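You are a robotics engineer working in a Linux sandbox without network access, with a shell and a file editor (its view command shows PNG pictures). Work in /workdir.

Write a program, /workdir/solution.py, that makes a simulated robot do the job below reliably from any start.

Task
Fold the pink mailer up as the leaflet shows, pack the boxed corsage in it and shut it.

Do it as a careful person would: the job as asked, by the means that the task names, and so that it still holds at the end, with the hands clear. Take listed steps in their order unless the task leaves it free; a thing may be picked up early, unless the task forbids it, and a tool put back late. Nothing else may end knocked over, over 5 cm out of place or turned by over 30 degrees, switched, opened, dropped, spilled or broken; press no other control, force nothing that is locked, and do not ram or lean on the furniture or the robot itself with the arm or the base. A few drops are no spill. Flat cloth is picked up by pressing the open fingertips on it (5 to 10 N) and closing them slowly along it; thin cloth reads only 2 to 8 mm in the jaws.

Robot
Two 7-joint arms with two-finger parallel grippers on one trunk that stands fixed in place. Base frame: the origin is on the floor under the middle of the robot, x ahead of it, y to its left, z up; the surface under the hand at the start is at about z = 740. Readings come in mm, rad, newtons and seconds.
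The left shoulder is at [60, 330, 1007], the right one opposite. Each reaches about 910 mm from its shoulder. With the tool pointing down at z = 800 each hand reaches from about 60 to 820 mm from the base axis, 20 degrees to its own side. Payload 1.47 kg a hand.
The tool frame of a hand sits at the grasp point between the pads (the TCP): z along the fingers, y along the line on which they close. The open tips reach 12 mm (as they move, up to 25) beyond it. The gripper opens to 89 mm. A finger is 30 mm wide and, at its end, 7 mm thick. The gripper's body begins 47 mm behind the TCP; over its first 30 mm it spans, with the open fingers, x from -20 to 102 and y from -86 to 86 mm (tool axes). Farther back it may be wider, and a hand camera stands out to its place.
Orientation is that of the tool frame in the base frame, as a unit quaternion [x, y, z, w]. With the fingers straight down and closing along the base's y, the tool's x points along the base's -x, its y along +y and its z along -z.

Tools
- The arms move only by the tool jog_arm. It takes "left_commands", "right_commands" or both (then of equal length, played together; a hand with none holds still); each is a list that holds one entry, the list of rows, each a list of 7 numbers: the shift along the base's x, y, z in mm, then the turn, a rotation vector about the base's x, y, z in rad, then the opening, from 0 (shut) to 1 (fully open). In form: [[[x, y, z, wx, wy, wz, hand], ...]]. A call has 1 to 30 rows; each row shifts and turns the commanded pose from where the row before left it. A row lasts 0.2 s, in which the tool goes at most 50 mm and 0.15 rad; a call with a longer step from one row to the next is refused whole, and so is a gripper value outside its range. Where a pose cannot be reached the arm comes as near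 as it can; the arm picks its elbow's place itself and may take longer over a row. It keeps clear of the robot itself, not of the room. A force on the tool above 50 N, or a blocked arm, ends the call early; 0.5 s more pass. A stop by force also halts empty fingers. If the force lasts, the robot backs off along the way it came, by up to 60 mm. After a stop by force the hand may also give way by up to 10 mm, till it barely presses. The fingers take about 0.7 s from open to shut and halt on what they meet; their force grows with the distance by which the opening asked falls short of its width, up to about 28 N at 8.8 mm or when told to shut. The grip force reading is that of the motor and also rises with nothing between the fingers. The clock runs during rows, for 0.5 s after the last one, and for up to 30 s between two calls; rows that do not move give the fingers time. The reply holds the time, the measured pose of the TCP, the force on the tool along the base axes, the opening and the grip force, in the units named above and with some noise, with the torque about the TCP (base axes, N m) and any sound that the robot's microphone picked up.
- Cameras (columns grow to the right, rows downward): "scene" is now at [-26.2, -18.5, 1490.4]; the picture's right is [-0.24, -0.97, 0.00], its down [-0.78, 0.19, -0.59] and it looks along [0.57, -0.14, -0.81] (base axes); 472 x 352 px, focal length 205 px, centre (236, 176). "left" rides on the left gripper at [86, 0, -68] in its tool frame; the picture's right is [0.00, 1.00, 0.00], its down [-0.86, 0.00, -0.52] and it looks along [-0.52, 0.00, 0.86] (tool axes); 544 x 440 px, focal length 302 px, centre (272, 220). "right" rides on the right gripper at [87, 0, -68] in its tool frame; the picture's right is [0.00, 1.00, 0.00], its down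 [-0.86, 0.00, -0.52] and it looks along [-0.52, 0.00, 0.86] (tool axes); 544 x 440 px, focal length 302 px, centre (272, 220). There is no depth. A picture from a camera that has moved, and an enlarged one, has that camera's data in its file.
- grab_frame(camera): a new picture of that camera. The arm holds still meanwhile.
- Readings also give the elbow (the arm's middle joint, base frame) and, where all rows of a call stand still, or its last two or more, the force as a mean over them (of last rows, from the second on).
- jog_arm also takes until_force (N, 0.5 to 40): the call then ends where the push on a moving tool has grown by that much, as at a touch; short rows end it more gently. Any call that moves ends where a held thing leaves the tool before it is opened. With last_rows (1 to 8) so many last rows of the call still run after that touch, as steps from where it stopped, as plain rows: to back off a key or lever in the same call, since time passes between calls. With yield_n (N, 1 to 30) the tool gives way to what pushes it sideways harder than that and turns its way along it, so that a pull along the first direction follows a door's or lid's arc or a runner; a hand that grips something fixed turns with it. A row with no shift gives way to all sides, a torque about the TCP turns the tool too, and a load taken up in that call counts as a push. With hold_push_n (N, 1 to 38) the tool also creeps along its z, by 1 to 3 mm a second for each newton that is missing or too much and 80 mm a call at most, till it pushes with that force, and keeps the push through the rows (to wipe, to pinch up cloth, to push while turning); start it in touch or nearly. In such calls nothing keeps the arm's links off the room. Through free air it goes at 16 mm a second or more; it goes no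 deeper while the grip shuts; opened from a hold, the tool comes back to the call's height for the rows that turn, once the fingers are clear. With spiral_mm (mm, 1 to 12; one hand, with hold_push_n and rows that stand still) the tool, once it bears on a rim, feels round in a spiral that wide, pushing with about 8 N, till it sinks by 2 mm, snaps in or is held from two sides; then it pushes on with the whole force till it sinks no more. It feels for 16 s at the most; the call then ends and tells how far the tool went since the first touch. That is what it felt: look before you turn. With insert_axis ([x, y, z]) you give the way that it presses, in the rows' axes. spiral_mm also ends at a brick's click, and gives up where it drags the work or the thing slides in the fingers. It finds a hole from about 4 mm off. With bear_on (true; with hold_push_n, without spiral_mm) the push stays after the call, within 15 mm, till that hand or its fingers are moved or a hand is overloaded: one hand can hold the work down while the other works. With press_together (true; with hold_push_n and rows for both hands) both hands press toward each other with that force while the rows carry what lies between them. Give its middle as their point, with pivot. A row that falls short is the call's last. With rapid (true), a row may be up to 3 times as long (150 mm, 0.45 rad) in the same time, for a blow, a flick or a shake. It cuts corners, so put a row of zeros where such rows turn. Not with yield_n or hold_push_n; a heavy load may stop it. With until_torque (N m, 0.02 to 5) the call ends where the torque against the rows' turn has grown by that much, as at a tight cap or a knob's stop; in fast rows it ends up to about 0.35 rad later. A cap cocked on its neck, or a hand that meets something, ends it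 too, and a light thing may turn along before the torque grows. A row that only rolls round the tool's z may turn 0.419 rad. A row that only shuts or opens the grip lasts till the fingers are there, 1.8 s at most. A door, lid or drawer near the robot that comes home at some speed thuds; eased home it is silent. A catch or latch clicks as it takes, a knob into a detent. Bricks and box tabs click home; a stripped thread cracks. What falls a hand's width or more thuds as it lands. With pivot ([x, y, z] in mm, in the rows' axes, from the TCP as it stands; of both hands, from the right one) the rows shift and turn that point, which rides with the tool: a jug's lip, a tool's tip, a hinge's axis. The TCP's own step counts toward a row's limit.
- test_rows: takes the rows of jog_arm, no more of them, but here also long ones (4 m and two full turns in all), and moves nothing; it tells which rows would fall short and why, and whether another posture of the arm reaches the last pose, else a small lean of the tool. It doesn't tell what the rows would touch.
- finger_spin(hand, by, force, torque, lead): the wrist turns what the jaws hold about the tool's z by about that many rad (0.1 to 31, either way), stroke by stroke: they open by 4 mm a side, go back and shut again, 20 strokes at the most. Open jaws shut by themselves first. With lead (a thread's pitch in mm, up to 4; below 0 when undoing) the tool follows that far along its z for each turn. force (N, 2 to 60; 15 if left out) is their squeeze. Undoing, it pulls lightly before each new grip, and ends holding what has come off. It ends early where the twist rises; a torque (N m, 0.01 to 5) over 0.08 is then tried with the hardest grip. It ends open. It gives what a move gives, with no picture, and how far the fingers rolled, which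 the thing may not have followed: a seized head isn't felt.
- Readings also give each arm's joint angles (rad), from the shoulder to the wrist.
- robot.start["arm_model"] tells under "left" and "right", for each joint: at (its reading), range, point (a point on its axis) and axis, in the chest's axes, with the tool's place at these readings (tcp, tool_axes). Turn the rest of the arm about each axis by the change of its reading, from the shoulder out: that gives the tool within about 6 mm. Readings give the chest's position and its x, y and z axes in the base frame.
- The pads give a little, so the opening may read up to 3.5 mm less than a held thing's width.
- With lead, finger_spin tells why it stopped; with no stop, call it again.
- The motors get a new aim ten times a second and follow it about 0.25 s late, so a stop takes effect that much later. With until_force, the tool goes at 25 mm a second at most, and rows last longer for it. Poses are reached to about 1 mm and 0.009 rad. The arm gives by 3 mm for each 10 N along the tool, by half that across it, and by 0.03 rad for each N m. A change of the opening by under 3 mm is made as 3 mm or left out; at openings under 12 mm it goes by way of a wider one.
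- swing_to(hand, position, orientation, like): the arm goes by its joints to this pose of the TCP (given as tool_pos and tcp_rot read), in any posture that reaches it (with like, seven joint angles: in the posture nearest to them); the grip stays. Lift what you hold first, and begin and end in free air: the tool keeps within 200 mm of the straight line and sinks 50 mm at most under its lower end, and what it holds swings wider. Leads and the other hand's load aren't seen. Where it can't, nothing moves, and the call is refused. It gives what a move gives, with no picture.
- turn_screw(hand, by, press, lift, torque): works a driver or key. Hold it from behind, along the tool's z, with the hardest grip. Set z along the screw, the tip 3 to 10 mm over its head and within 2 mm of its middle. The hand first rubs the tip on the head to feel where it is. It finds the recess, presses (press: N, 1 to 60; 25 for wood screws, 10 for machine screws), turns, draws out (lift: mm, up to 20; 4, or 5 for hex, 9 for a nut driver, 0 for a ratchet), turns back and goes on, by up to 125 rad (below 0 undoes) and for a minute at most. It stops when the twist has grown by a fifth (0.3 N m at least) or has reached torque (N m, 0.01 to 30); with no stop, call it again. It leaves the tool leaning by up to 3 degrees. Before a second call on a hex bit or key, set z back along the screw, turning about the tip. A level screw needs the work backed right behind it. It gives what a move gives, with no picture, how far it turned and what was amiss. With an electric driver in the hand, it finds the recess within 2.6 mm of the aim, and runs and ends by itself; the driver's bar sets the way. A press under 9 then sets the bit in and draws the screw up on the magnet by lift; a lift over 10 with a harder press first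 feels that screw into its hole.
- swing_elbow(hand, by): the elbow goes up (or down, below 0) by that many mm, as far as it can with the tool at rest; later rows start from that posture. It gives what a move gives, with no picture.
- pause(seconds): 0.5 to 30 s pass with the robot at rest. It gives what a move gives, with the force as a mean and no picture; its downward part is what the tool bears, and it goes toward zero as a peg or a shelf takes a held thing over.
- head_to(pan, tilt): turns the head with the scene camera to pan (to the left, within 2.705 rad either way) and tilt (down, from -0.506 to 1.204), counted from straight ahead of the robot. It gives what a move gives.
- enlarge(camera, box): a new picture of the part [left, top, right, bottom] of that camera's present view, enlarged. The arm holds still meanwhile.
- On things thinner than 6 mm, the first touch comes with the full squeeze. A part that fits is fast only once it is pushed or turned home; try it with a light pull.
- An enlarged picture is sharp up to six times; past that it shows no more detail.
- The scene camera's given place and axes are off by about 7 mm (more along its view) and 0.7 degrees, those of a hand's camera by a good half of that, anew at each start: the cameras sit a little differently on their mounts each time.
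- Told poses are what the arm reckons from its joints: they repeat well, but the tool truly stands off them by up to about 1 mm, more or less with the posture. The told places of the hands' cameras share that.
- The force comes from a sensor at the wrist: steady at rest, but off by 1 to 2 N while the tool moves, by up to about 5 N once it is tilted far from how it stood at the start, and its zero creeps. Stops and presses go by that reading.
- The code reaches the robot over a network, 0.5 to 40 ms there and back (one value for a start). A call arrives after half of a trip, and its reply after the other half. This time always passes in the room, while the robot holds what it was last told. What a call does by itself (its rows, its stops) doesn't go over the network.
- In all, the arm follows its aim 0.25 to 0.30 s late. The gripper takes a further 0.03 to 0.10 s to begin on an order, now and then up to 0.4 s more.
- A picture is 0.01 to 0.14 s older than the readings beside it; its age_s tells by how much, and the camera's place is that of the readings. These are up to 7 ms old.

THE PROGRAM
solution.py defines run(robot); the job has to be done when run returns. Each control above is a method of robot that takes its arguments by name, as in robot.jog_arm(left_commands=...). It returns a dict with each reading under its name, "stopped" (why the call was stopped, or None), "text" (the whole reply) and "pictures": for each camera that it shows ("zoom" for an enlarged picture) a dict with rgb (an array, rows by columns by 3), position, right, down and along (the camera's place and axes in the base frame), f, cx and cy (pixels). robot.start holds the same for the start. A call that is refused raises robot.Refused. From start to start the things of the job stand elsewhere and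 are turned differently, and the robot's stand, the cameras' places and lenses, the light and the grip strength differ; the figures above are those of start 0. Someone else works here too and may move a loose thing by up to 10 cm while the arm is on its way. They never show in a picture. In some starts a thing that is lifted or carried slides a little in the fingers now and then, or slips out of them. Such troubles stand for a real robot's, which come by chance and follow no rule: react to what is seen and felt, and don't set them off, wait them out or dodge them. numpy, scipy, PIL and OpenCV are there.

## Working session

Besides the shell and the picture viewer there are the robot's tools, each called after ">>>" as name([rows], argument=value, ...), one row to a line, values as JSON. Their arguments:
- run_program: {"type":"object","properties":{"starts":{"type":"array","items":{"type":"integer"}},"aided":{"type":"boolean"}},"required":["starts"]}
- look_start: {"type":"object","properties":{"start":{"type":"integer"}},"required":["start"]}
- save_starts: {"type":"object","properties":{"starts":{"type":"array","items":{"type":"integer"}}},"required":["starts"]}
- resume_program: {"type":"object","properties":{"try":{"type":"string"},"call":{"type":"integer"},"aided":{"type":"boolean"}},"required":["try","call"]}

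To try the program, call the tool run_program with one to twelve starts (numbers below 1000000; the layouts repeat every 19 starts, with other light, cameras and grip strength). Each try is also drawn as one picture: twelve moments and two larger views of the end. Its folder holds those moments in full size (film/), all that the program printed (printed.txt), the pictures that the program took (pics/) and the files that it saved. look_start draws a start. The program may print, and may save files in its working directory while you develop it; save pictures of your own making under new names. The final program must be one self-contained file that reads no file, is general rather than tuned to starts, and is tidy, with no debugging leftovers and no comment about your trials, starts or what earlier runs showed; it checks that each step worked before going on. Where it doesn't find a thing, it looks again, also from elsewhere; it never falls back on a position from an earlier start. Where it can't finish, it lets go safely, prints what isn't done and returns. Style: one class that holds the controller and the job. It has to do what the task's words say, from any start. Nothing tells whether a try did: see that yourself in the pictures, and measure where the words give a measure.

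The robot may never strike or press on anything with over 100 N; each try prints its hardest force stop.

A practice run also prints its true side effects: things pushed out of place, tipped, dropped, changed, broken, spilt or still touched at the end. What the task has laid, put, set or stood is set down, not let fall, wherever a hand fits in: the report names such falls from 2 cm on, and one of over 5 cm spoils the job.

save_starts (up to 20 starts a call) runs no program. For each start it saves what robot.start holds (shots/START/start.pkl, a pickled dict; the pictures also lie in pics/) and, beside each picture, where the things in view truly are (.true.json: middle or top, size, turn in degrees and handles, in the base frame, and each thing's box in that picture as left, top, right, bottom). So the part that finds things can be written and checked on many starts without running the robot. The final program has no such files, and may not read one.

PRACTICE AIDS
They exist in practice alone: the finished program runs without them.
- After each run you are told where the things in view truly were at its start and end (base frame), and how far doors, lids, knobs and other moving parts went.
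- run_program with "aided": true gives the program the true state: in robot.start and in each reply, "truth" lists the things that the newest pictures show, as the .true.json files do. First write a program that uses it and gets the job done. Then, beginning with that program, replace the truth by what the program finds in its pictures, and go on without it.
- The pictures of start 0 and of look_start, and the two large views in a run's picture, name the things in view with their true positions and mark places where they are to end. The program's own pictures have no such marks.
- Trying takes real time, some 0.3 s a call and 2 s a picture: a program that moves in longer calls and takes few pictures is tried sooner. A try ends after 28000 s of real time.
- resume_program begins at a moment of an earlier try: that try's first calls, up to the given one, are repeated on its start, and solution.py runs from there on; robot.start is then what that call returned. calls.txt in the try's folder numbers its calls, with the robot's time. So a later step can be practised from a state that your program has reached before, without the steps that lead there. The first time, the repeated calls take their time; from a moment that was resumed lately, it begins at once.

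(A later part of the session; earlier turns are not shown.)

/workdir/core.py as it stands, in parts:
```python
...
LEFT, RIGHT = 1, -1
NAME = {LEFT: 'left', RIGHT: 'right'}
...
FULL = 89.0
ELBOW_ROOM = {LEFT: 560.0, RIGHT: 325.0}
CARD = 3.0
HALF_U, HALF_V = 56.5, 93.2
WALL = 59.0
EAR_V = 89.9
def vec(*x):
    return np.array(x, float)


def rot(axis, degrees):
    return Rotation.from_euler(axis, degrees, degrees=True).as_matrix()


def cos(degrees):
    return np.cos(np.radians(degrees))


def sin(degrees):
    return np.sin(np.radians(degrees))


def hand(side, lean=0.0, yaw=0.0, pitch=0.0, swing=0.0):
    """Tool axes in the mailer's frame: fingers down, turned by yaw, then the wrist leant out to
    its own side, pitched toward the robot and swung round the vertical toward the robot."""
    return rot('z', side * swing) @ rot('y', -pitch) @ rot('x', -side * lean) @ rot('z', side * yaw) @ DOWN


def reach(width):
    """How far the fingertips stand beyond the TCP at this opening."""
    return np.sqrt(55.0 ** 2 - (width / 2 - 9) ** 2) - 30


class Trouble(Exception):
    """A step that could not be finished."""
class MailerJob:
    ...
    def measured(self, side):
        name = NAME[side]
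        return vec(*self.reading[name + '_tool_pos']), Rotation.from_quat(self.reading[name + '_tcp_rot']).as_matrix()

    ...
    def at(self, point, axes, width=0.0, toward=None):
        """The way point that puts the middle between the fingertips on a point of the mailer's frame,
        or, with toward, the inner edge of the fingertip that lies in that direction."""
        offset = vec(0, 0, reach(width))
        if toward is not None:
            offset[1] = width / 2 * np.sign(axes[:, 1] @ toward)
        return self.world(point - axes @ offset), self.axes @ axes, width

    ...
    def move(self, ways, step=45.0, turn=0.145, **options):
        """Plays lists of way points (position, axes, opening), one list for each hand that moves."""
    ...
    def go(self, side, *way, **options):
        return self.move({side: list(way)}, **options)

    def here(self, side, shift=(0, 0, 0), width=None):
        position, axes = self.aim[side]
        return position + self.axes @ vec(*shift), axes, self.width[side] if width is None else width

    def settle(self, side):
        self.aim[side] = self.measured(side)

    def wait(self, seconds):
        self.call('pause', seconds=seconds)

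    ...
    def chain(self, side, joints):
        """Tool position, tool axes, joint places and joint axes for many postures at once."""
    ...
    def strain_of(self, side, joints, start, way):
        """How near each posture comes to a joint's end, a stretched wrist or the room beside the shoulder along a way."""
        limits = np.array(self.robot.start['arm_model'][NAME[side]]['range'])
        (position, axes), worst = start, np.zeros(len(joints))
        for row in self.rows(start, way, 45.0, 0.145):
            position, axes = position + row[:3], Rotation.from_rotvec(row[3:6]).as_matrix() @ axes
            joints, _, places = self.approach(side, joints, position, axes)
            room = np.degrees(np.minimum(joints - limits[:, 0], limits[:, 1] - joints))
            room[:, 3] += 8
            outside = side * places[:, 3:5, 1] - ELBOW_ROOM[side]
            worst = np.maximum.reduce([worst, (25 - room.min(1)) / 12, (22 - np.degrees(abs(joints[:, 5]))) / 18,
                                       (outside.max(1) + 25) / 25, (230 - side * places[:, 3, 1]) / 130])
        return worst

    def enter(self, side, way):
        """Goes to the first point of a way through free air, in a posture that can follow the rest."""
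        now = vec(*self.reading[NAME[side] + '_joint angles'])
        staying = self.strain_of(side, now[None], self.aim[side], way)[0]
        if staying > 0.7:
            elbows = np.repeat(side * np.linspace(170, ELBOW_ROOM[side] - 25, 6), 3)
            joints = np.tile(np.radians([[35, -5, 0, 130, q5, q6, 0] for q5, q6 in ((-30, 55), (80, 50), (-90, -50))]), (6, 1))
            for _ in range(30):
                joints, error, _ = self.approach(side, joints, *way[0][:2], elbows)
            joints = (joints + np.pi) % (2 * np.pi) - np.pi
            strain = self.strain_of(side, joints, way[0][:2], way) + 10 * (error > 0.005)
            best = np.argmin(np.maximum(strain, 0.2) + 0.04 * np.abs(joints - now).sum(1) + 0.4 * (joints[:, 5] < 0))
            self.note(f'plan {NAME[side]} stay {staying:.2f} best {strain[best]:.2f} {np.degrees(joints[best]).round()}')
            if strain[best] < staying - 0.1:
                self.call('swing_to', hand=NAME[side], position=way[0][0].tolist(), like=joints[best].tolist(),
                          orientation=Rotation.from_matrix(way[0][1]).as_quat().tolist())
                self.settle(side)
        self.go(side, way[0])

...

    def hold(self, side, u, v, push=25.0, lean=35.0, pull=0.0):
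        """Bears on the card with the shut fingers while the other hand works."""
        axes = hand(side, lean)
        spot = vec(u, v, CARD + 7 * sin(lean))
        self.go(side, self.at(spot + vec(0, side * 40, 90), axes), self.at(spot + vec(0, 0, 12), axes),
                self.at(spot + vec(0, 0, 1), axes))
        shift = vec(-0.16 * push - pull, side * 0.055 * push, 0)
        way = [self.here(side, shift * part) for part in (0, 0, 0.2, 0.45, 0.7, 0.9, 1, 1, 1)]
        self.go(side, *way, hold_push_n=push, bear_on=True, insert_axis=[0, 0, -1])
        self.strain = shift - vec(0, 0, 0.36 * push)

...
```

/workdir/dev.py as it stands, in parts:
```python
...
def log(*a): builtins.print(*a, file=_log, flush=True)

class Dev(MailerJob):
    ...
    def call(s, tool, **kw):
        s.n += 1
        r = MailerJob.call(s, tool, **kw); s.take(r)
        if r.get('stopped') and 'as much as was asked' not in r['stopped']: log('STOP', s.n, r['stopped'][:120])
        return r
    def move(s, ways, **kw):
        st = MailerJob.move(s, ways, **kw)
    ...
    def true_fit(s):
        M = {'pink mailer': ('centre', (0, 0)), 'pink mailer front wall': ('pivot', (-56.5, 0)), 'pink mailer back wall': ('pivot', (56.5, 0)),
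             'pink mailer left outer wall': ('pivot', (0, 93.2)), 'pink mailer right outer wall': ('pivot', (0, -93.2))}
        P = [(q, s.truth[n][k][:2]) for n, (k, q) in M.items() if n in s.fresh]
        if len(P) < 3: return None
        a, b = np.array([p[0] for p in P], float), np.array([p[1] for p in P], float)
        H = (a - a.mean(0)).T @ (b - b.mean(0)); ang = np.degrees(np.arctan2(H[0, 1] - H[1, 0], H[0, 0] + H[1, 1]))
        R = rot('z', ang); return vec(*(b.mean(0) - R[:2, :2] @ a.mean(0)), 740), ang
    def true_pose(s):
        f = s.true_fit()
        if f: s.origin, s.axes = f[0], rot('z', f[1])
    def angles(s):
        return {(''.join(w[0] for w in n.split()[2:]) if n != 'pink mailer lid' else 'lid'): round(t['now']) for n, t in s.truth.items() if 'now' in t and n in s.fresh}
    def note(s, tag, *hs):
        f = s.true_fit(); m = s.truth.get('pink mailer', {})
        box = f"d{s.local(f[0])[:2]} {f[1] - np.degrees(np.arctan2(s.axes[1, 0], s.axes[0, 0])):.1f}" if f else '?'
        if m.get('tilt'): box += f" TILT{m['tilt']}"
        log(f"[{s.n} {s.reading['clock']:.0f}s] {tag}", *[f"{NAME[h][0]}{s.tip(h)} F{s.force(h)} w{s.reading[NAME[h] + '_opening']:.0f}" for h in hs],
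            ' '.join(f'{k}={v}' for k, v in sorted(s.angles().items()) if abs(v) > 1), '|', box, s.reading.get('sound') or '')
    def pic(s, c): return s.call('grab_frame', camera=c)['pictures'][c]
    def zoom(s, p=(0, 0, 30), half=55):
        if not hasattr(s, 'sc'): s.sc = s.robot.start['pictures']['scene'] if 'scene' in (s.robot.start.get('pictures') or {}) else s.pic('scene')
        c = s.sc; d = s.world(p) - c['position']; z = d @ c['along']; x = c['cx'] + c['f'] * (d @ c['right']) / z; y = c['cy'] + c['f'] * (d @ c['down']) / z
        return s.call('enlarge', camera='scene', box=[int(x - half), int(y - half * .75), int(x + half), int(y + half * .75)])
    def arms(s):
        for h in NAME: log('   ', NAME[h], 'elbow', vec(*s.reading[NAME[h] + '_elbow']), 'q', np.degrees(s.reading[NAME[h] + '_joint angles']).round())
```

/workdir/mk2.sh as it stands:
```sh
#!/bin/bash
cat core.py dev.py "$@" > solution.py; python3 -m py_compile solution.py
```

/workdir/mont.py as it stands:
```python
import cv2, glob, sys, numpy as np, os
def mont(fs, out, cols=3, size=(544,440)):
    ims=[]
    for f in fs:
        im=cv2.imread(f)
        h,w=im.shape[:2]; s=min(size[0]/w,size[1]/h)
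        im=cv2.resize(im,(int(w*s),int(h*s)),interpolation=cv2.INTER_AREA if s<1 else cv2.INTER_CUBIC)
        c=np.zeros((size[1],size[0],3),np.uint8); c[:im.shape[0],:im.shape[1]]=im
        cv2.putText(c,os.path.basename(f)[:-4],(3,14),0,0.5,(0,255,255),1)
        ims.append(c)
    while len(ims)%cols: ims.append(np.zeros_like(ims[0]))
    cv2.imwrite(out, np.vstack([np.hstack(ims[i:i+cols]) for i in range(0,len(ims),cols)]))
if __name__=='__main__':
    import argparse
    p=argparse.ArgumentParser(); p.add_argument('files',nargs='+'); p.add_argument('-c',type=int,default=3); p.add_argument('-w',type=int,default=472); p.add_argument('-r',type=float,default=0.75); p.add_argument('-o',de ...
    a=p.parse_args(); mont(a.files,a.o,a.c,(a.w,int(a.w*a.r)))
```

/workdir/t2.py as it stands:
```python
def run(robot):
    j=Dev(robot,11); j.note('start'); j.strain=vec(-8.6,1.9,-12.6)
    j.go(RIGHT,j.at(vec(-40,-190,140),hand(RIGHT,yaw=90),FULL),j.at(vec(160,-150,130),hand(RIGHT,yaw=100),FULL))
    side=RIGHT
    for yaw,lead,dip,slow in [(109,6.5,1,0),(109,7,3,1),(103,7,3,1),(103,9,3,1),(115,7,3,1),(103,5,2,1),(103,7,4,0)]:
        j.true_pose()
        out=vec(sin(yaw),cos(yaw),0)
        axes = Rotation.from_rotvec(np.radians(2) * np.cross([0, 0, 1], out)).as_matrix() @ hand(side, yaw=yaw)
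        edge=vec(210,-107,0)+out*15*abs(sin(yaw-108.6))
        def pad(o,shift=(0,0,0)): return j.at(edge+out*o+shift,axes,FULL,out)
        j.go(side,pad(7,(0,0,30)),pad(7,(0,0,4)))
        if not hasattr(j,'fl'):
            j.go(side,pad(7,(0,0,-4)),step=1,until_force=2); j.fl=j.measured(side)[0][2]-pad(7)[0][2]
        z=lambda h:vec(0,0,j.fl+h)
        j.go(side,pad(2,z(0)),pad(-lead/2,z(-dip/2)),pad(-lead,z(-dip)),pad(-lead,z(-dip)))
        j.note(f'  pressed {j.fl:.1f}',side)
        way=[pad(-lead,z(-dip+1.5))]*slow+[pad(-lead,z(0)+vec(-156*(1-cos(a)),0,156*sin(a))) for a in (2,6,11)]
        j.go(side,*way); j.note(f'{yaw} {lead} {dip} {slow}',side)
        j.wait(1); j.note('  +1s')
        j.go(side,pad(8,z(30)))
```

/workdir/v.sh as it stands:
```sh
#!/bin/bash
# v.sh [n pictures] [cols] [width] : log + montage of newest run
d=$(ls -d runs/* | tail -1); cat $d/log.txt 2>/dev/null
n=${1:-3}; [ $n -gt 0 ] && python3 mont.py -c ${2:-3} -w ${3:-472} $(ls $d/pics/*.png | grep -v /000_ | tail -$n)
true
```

```bash
cd /workdir && python3 - <<'E'
s=open('core.py').read()
s=s.replace("if staying > 0.7:","if staying > 0.9:")
s=s.replace('''            best = np.argmin(np.maximum(strain, 0.2) + 0.04 * np.abs(joints - now).sum(1) + 0.4 * (joints[:, 5] < 0))
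''','''            cost = np.maximum(strain, 0.3) + 0.03 * np.abs(joints - now).sum(1) + 0.8 * (joints[:, 5] < 0)
            for part in np.linspace(0.15, 0.85, 5):
                tool, _, places, _ = self.chain(side, now + (joints - now) * part)
                astray = np.linalg.norm(tool - (1 - part) * self.aim[side][0] - part * way[0][0], axis=1)
                cost += np.maximum(astray - 70, 0) / 400 + np.maximum(side * places[:, 3, 1] - ELBOW_ROOM[side] - 15, 0) / 100
            best = np.argmin(cost)
''')
s=s.replace("(230 - side * places[:, 3, 1]) / 130]","(230 - side * places[:, 3, 1]) / 150]")
a=s.index("    def hold(self")
s=s[:a]+'''    def hold(self, side, u, v, push=20.0, lean=35.0, pull=0.0):
        """Bears on the card with the shut fingers while the other hand works."""
        axes = hand(side, lean)

        def over(height, out=0.0):
            return self.at(vec(u, v + side * out, CARD + 7 * sin(lean) + height), axes)

        self.enter(side, [over(130, 50), over(60, 5), over(1)])
        self.look(side)
        self.go(side, over(60, 5), over(12), over(1))
        shift = vec(-0.12 * push - pull, side * 0.04 * push, 0)
        way = [self.here(side, shift * part) for part in (0, 0, 0.3, 0.6, 0.9, 1, 1, 1)]
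        self.go(side, *way, hold_push_n=push, bear_on=True, insert_axis=[0, 0, -1])
        self.strain = shift - vec(0, 0, 0.38 * push)
        self.note('hold', side)

    def let_up(self, side):
        ease = -self.strain
        self.go(side, self.here(side, ease * vec(0.7, 0.7, 0.4)), self.here(side, ease), self.here(side, ease + vec(0, 0, 15)),
                self.here(side, ease + vec(0, 0, 65)), self.here(side, ease + vec(-20, side * 90, 140)))
        self.settle(side)

    def drag(self, x, y):
        """Slides the flat blank to a place and squares it, with a finger of each hand on it."""
        spots = {side: vec(0, side * 180, CARD) for side in NAME}

        def over(side, height, origin=None, axes=None):
            origin, axes = (self.origin, self.axes) if origin is None else (origin, axes)
            tool = hand(side, yaw=80)
            return origin + axes @ spots[side] + vec(0, 0, height + reach(0)), tool, 0.0

        goal = vec(x, y, self.origin[2])
        angle = np.degrees(np.arctan2(self.axes[1, 0], self.axes[0, 0]))
        count = int(max(abs(angle) / 5, np.linalg.norm(goal - self.origin) / 20)) + 1
        ways = {side: [over(side, -2.5, self.origin + (goal - self.origin) * part, rot('z', angle * (1 - part)))
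                       for part in np.linspace(0, 1, count + 1)] for side in NAME}
        for side in NAME:
            self.enter(side, [over(side, 200), *ways[side]])
        self.move({side: [over(side, 40), over(side, 8), over(side, 2), ways[side][0]] for side in NAME})
        self.note('drag down', LEFT, RIGHT)
        self.move({side: ways[side] + ways[side][-1:] for side in NAME})
        self.note('dragged', LEFT, RIGHT)
        self.move({side: [self.here(side, (0, 0, 8)), self.here(side, (0, 0, 200))] for side in NAME})
        self.origin, self.axes = goal, np.eye(3)

    # ------------------------------------------------------------------ folding

    def flick(self, side, edge, outward, yaw, lead, path, then):
        """Raises a flap that lies flat: a pad presses on its edge and takes it up by friction.
        The path gives the edge's way as shifts from where it lies; then is the way that the hand takes next."""
        outward = vec(*outward, 0)
        axes = Rotation.from_rotvec(np.radians(2) * np.cross([0, 0, 1], outward)).as_matrix() @ hand(side, yaw=yaw)

        def pad(out, shift=(0, 0, 0)):
            return self.at(vec(*edge, 0) + outward * out + shift, axes, FULL, outward)

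        self.enter(side, [pad(7, (0, 0, 130)), pad(7), *then])
        self.look(side)
        self.go(side, pad(7, (0, 0, 12)), pad(7, (0, 0, 4)))
        self.go(side, pad(7, (0, 0, -4)), step=1, until_force=2)
        floor = vec(0, 0, self.measured(side)[0][2] - pad(7)[0][2])
        dip = vec(0, 0, -0.8 - 0.3 * lead * outward[0] * (outward[0] > 0))
        way = [pad(-lead * part, floor + dip * part) for part in (0, 0.5, 1, 1)]
        way += [pad(-lead, floor + dip + vec(0, 0, 1.5))] + [pad(-lead, floor + shift) for shift in path]
        self.go(side, *way)
        self.note(f'flicked {floor[2]:.1f}', side)
        self.go(side, pad(15, path[-1]), pad(15, path[-1] * vec(0, 0, 1)))
        self.note('released')

    def front_wall(self):
        front, v = vec(-1, 0, 0), -35.0

        def pad(angle, radius):
            axes = hand(RIGHT, yaw=90, pitch=np.interp(angle, (40, 90), (15, 3)), lean=np.interp(angle, (70, 120), (0, 24)))
            point = vec(-HALF_U - radius * cos(angle) - 1.5 * sin(angle), np.interp(angle, (30, 90), (v, -55)),
                        1.5 + radius * sin(angle) - 1.5 * cos(angle) + 15 * abs(axes[2, 0]))
            return self.at(point, axes, FULL, front)

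        def sweep():
            return [pad(angle, np.interp(angle, (5, 45), (54, 46))) for angle in range(5, 146, 10)]

        path = [vec(58 * (1 - cos(angle)) - ease, 0, 58 * sin(angle)) for angle, ease in ((6, 0), (18, 0), (32, 1), (46, 2), (58, 3))]
        self.flick(RIGHT, (-HALF_U - WALL, v), front[:2], 90, 10.5, path, sweep())
        self.go(RIGHT, pad(4, 68), *sweep())
        self.note('front over', RIGHT)
        self.wait(7)
        self.go(RIGHT, *sweep()[-2:5:-1], pad(70, 130))
        self.look(RIGHT)
        self.note('front done')

    def back_wall(self):
        back = vec(1, 0, 0)

        def pad(angle, radius):
            axes = hand(RIGHT, yaw=95, pitch=np.interp(angle, (30, 70), (-10, 0)))
            return self.at(vec(HALF_U + radius * cos(angle), -108, radius * sin(angle)), axes, FULL, back)

        def sweep():
            return [pad(angle, np.interp(angle, (2, 20, 60), (156, 147, 136))) for angle in (2, 5, 10, *range(20, 101, 10))]

        path = [vec(-156 * (1 - cos(angle)), 0, 156 * sin(angle)) for angle in (2, 7, 15, 24, 33, 42)]
        self.flick(RIGHT, (211.0, -107.3), (0.97, -0.242), 104, 6.0, path, sweep())
        self.go(RIGHT, pad(2, 168), *sweep())
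        self.note('back up', RIGHT)
        self.go(RIGHT, pad(80, 136), pad(60, 138), pad(40, 150), pad(40, 200), pad(55, 270))
        self.look(RIGHT)
        self.note('back free')

    def back_over(self):
        back = vec(1, 0, 0)

        def pad(angle, radius):
            return self.at(vec(HALF_U + radius * cos(angle), 0, radius * sin(angle)), hand(RIGHT, yaw=90), FULL, back)

        way = [pad(angle, np.interp(angle, (30, 60), (212, 198))) for angle in range(30, 151, 10)]
        self.enter(RIGHT, [pad(55, 270), pad(40, 262), *way])
        self.go(RIGHT, pad(40, 262), pad(30, 235), *way)
        self.note('back over', RIGHT)
        self.wait(7)
        self.go(RIGHT, *way[-2:3:-1], pad(70, 205), pad(72, 280), self.at(vec(0, -220, 270), hand(RIGHT, yaw=80), 0))
        self.look(RIGHT)
        self.note('back done')

    def ears(self, side, goal=158):
        """Sweeps both ears of one side round with the shut fingers."""
        def sweep(end):
            axes = hand(side, lean=50, swing=12 * (end > 0))
            hinge = vec(end * 60.0, side * EAR_V, 20)
            corners = np.array([[x, y, 0] for x in (-15, 15) for y in (-7, 7)]) @ axes.T

            def tip(angle, radius=None, gap=0.0, rise=0.0):
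                along = vec(-end * sin(angle), side * cos(angle), 0)
                push = vec(-end * cos(angle), -side * sin(angle), 0)
                radius = radius or 39 - 10 * sin(2 * angle)
                return self.at(hinge + along * radius - push * (1.5 + gap + max(corners @ push)) + vec(0, 0, rise), axes)

            fold = [tip(0, 95, 18, 35), tip(0, 36, 18)] + [tip(angle) for angle in (*range(0, goal - 5, 15), goal, goal, goal)]
            return fold, [tip(angle) for angle in (140, 120, 100, 80, 60)] + [tip(20, 100, 0, 35)]

        def entry():
            return self.at(vec(-20, side * 200, 130), hand(side, lean=50))

        self.enter(side, [entry(), *sum(sweep(-1) + sweep(1), [])])
        self.look(side)
        for end in (-1, 1):
            fold, leave = sweep(end)
            self.go(side, *fold)
            self.note('ear over', side)
            self.go(side, *leave)
        self.go(side, entry())
        self.look(side)
        self.note('ears done')

    def side_wall(self, side):
        outward = vec(0, side, 0)

        def finger(x, z, lean, width, which):
            return self.at(vec(0, side * (HALF_V + x), z), hand(side, lean), width, outward * which)

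        def polar(angle, radius, height=1.5):
            return radius * cos(angle), height + radius * sin(angle)

        def raising():
            way = [finger(*polar(angle, radius), 10, 45, 1) for angle, radius in
                   ((2, 134), (2, 123), (4, 117), (10, 114), (20, 110), (32, 106), (45, 102), (60, 100), (75, 98), (90, 96))]
            return way + [finger(*polar(angle, 40, 60.7), 12, 45, 1) for angle in (110, 130, 145)]

        def rolling():
            way = [finger(x + 7, z, 12, 34, -1) for x, z in (polar(35, 115), *[polar(angle, 92) for angle in (42, 55, 70, 85, 95)])]
            way += [finger(x + 7, z + 1.5, 12, 34, -1) for x, z in (polar(angle, 34, 60.7) for angle in (120, 135, 150, 165, 180))]
            return way + [finger(4, 48, 8, 34, 1), finger(2.5, 38, 3, 34, 1), finger(2, 28, 0, 34, 1)]

        path = [vec(0, -side * 60 * (1 - cos(angle)), 60 * sin(angle)) for angle in (6, 18, 34, 50, 66)]
        self.flick(side, (0, side * 216.5), outward[:2], 0, 6.0, path, raising() + rolling())
        self.go(side, self.here(side, width=45), *raising())
        self.note('side up', side)
        self.go(side, *raising()[-2:6:-1], finger(90, 115, 12, 45, 1), finger(115, 125, 12, 34, -1))
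        self.look(side)
        self.note('side free')
        way = rolling()
        self.go(side, *way[:11])
        self.note('rolled', side)
        self.go(side, *way[11:])
        self.note('down', side)
        self.go(side, *[finger(2, z, 0, width, 1) for z, width in ((25, 27), (25, 27), (22, 20), (22, 20), (20, 14), (20, 14))])
        self.note('closing', side)
        self.go(side, *[self.at(vec(0, side * EAR_V, 17), hand(side), 0)] * 4)
        self.note('pinched', side)
'''
open('core.py','w').write(s)
s=open('dev.py').read()
s=s.replace("    def pic(s, c)",'''    def look(s, side):
        s.pic(NAME[side]); s.record(NAME[side]); s.true_pose()
    def record(s, cam):
        f = s.true_fit()
        with open('looks.jsonl', 'a') as o:
            o.write(json.dumps({'n': s.n, 'cam': cam, 'pose': f and [*f[0][:2], f[1]], 'angles': {n[12:]: t['now'] for n, t in s.truth.items() if 'now' in t and n in s.fresh},
                                'corsage': s.truth.get('boxed corsage') if 'boxed corsage' in s.fresh else None,
                                'hands': {NAME[h]: [s.reading[NAME[h] + k] for k in ('_tool_pos', '_tcp_rot', '_opening')] for h in NAME}}) + '\\n')
    def need(s, key, lo, hi=200):
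        a = s.angles().get(key)
        if a is not None and not lo <= a <= hi: raise Trouble(f'{key}={a}')
    def pic(s, c)''')
s=s.replace("'as much as was asked' not in r['stopped']: log('STOP', s.n, r['stopped'][:120])","'as much as was asked' not in r['stopped']:\n            log('STOP', s.n, r['stopped'][:120])\n            if 'blocked' in r['stopped'] or 'limit' in r['stopped']: s.arms(); raise Trouble('stop')")
s+='''
def run(robot):
    j = Dev(robot, START)
    try: main(j)
    except Trouble as e: log('TROUBLE', e); j.note('end', LEFT, RIGHT)
'''
open('dev.py','w').write(s)
E
cat > t1.py <<'E'
START=0
def main(j):
    j.drag(345,100); j.note('after drag'); j.true_pose()
    j.hold(LEFT,35,30,35,pull=3)
    j.front_wall(); j.need('fw',70)
    j.go(RIGHT,j.at(vec(-40,-170,140),hand(RIGHT,yaw=90),FULL))
    j.back_wall(); j.need('bw',30)
    j.let_up(LEFT)
    j.hold(LEFT,0,135,20,40)
    j.back_over(); j.need('bw',65)
    j.let_up(LEFT); j.zoom(); j.record('zoom')
    j.hold(RIGHT,0,-20,20,30); j.arms()
    j.ears(LEFT); j.arms()
    j.let_up(RIGHT)
    j.hold(LEFT,0,38,25,20); j.arms()
    j.ears(RIGHT); j.arms(); j.need('rfe',55); j.need('rbe',55)
    j.side_wall(RIGHT); j.arms()
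E
./mk2.sh t1.py
```

```text
(no output)
```

>>> run_program(starts=[3], aided=true)

```text
start 3: the program ran to its end; ended at 58 s after 31 calls; force stops 1, the hardest at 50 N; side effects: mailer is still touched; mailer back is still touched; mailer right dust is still touched; picture: runs/020_start3/film.png
truly, at the start (base frame, mm): pink mailer middle [344.0, 89.0, 741.0], turned -97.0 degrees; boxed corsage middle [502.0, -124.0, 757.0], turned 157.0 degrees; pink mailer inside top [348.0, 88.0, 743.0], turned -97.0 degrees; pink mailer right back ear middle [413.0, -36.0, 741.0], turned to 0.0 degrees (shut 90.0, open 0.0); pink mailer right lid wing middle [501.0, -35.0, 741.0], turned to 0.0 degrees (shut 90.0, open 0.0); pink mailer right inner wall middle [320.0, -98.0, 741.0], turned to 0.0 degrees (shut 90.0, open 0.0); pink mailer right wall top middle [324.0, -66.0, 741.0], turned to 0.0 degrees (shut 90.0, open 0.0); pink mailer right outer wall middle [328.0, -33.0, 741.0], turned to -0.0 degrees (shut 90.0, open 0.0); pink mailer left inner wall middle [367.0, 275.0, 741.0], turned to 0.0 degrees (shut 90.0, open 0.0); pink mailer left wall top middle [363.0, 243.0, 741.0], turned to 0.0 degrees (shut 90.0, open 0.0); pink mailer left outer wall middle [359.0, 211.0, 741.0], turned to -0.0 degrees (shut 90.0, open 0.0); pink mailer left back ear middle [442.0, 192.0, 741.0], turned to 0.0 degrees (shut 90.0, open 0.0); pink mailer left front ear middle [274.0, 213.0, 741.0], turned to -0.0 degrees (shut 90.0, open 0.0); pink mailer lid middle [513.0, 67.0, 741.0], turned to -0.0 degrees (shut 90.0, open 0.0); pink mailer back wall middle [429.0, 78.0, 741.0], turned to -0.0 degrees (shut 90.0, open 0.0); pink mailer left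 lid wing middle [527.0, 170.0, 741.0], turned to 0.0 degrees (shut 90.0, open 0.0)
truly, at the end (base frame, mm): pink mailer middle [331.0, 113.0, 741.0], turned -107.0 degrees; boxed corsage middle [502.0, -124.0, 757.0], turned 157.0 degrees; pink mailer inside top [335.0, 111.0, 743.0], turned -107.0 degrees; pink mailer right lid wing middle [383.0, -11.0, 850.0], turned to 13.0 degrees (shut 90.0, open 0.0); pink mailer back wall middle [398.0, 92.0, 768.0], turned to 63.6 degrees (shut 90.0, open 0.0); pink mailer left back ear middle [431.0, 203.0, 767.0], turned to 0.0 degrees (shut 90.0, open 0.0); pink mailer left outer wall middle [367.0, 230.0, 742.0], turned to 0.5 degrees (shut 90.0, open 0.0); pink mailer lid middle [417.0, 87.0, 849.0], turned to 18.9 degrees (shut 90.0, open 0.0); pink mailer front wall middle [272.0, 130.0, 770.0], turned to 78.9 degrees (shut 90.0, open 0.0); pink mailer left lid wing middle [448.0, 186.0, 850.0], turned to -1.1 degrees (shut 90.0, open 0.0); pink mailer right back ear middle [364.0, -17.0, 767.0], turned to 0.0 degrees (shut 90.0, open 0.0); pink mailer left wall top middle [376.0, 262.0, 742.0], turned to -0.1 degrees (shut 90.0, open 0.0); pink mailer left front ear middle [305.0, 241.0, 769.0], turned to -1.1 degrees (shut 90.0, open 0.0); pink mailer tuck flap middle [428.0, 84.0, 929.0], turned to -0.0 degrees (shut 90.0, open 0.0); pink mailer left inner wall middle [386.0, 293.0, 742.0], turned to 0.1 degrees (shut 90.0, open 0.0); pink mailer right outer wall middle [296.0, -5.0, 742.0], turned to 0.0 degrees (shut 90.0, open 0.0)
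truly, parts that move: pink mailer right back ear turns from 90 (shut) to 0 (open) degrees: 0 at the start, 0 to 0 on the way, 0 at the end; pink mailer right lid wing turns from 90 (shut) to 0 (open) degrees: 0 at the start, 0 to 13 on the way, 13 at the end; pink mailer right inner wall turns from 90 (shut) to 0 (open) degrees: 0 at the start, 0 to 0.4 on the way, 0.3 at the end; pink mailer right wall top turns from 90 (shut) to 0 (open) degrees: 0 at the start, -0.4 to 0 on the way, -0.3 at the end; pink mailer right outer wall turns from 90 (shut) to 0 (open) degrees: -0 at the start, -0 to 0.2 on the way, 0 at the end; pink mailer left inner wall turns from 90 (shut) to 0 (open) degrees: 0 at the start, 0 to 0.2 on the way, 0.1 at the end; pink mailer left wall top turns from 90 (shut) to 0 (open) degrees: 0 at the start, -0.2 to 0 on the way, -0.1 at the end; pink mailer left outer wall turns from 90 (shut) to 0 (open) degrees: -0 at the start, -0 to 0.5 on the way, 0.5 at the end
```

```bash
cd /workdir; ./v.sh 0
```

```text
[1 2s] plan right stay 2.65 best 0.16 [  1. -28.  37. 138.  18.  66. -73.]  | d[0.1 0.1] -0.1 
[4 8s] drag down l[  0.4 180.4   3.6] F[-1.6  0.6  6.3] w0 r[   0.  -180.     3.1] F[-2.4 -3.6  9.6] w0  | d[0. 0.] -0.1 
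[5 9s] dragged l[-19.7 189.2   3.5] F[ 2.5 -2.2  6. ] w0 r[  21.3 -166.3    3. ] F[-4.4 -2.2 11.3] w0  | d[2.9 9.5] 3.4 
[6 11s] after drag  | d[ 2.6 -2. ] -3.3 
[6 11s] plan left stay 5.06 best 0.00 [ -7. -16.  11. 150.  48.  56. 150.]  | d[0. 0.] 0.0 
[11 21s] hold l[34.6 29.4  4.5] F[-2.3 -0.1 34.4] w0  | d[ 0.  -0.2] -0.1 
[11 21s] plan right stay 1.04 best 0.50 [-36. -12.  98. 130.  13.  49. -34.]  | d[ 0.  -0.2] -0.1 
[17 29s] flicked -0.5 r[-39.3 -35.2  51.4] F[-6.1 -2.7  3.5] w89 fw=57 | d[ 2.6 -0.3] 0.8 
[18 30s] released fw=24 | d[ 2.6 -0.3] 0.8 
[19 34s] front over r[ 24.  -53.5  40.7] F[-2.4  0.7  5.4] w89 fw=135 lfe=-2 rfe=-2 | d[ 3.  -0.4] 1.0 
[22 44s] front done fw=80 | d[0. 0.] 0.0 
[23 45s] plan right stay 1.03 best 0.00 [ 11.  26.  27. 100. -12.  59. -32.] fw=80 | d[0. 0.] 0.0 
[29 54s] flicked 0.6 r[121.3 -95.2 106.5] F[ 0.4 -0.1 -0.2] w89 bw=7 fw=80 lid=-2 | d[-0.4  0.2] -0.2 
[30 55s] released bw=7 fw=80 lid=-2 | d[-0.4  0.2] -0.2 
STOP 31 stopped in row 15 (left hand): the force on the tool passed its limit at 50 N (the readings are from after the stop); th
    left elbow [ 150.1  313.9 1290.2] q [ -1.   8.  19. 151.  74.  32. 126.]
    right elbow [  90.  -292.2 1301.2] q [ 11.  -1.  37. 132.   1.  48. -34.]
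TROUBLE stop
[31 58s] end l[28.7 31.8  6. ] F[-2.3  2.8  5.8] w0 r[   4.5 -107.5  132.9] F[ 1.4 -1.5  0.1] w89 bw=64 fw=79 lid=19 rlw=13 | d[-20.2  14.4] -14.6 
```

```bash
cd /workdir && ls && wc -l core.py dev.py t1.py
```

```text
__pycache__
all_scene.png
base.py
core.py
dev.py
e1.py
e2.py
e3.py
e4.py
geo.py
k2.py
k3.py
kin.py
mk.sh
mk2.sh
mont.py
pics
poses.pkl
rect.py
room.py
runs
shots
solution.py
start0
t1.py
t2.py
v.sh
  390 core.py
   71 dev.py
   17 t1.py
  478 total
```

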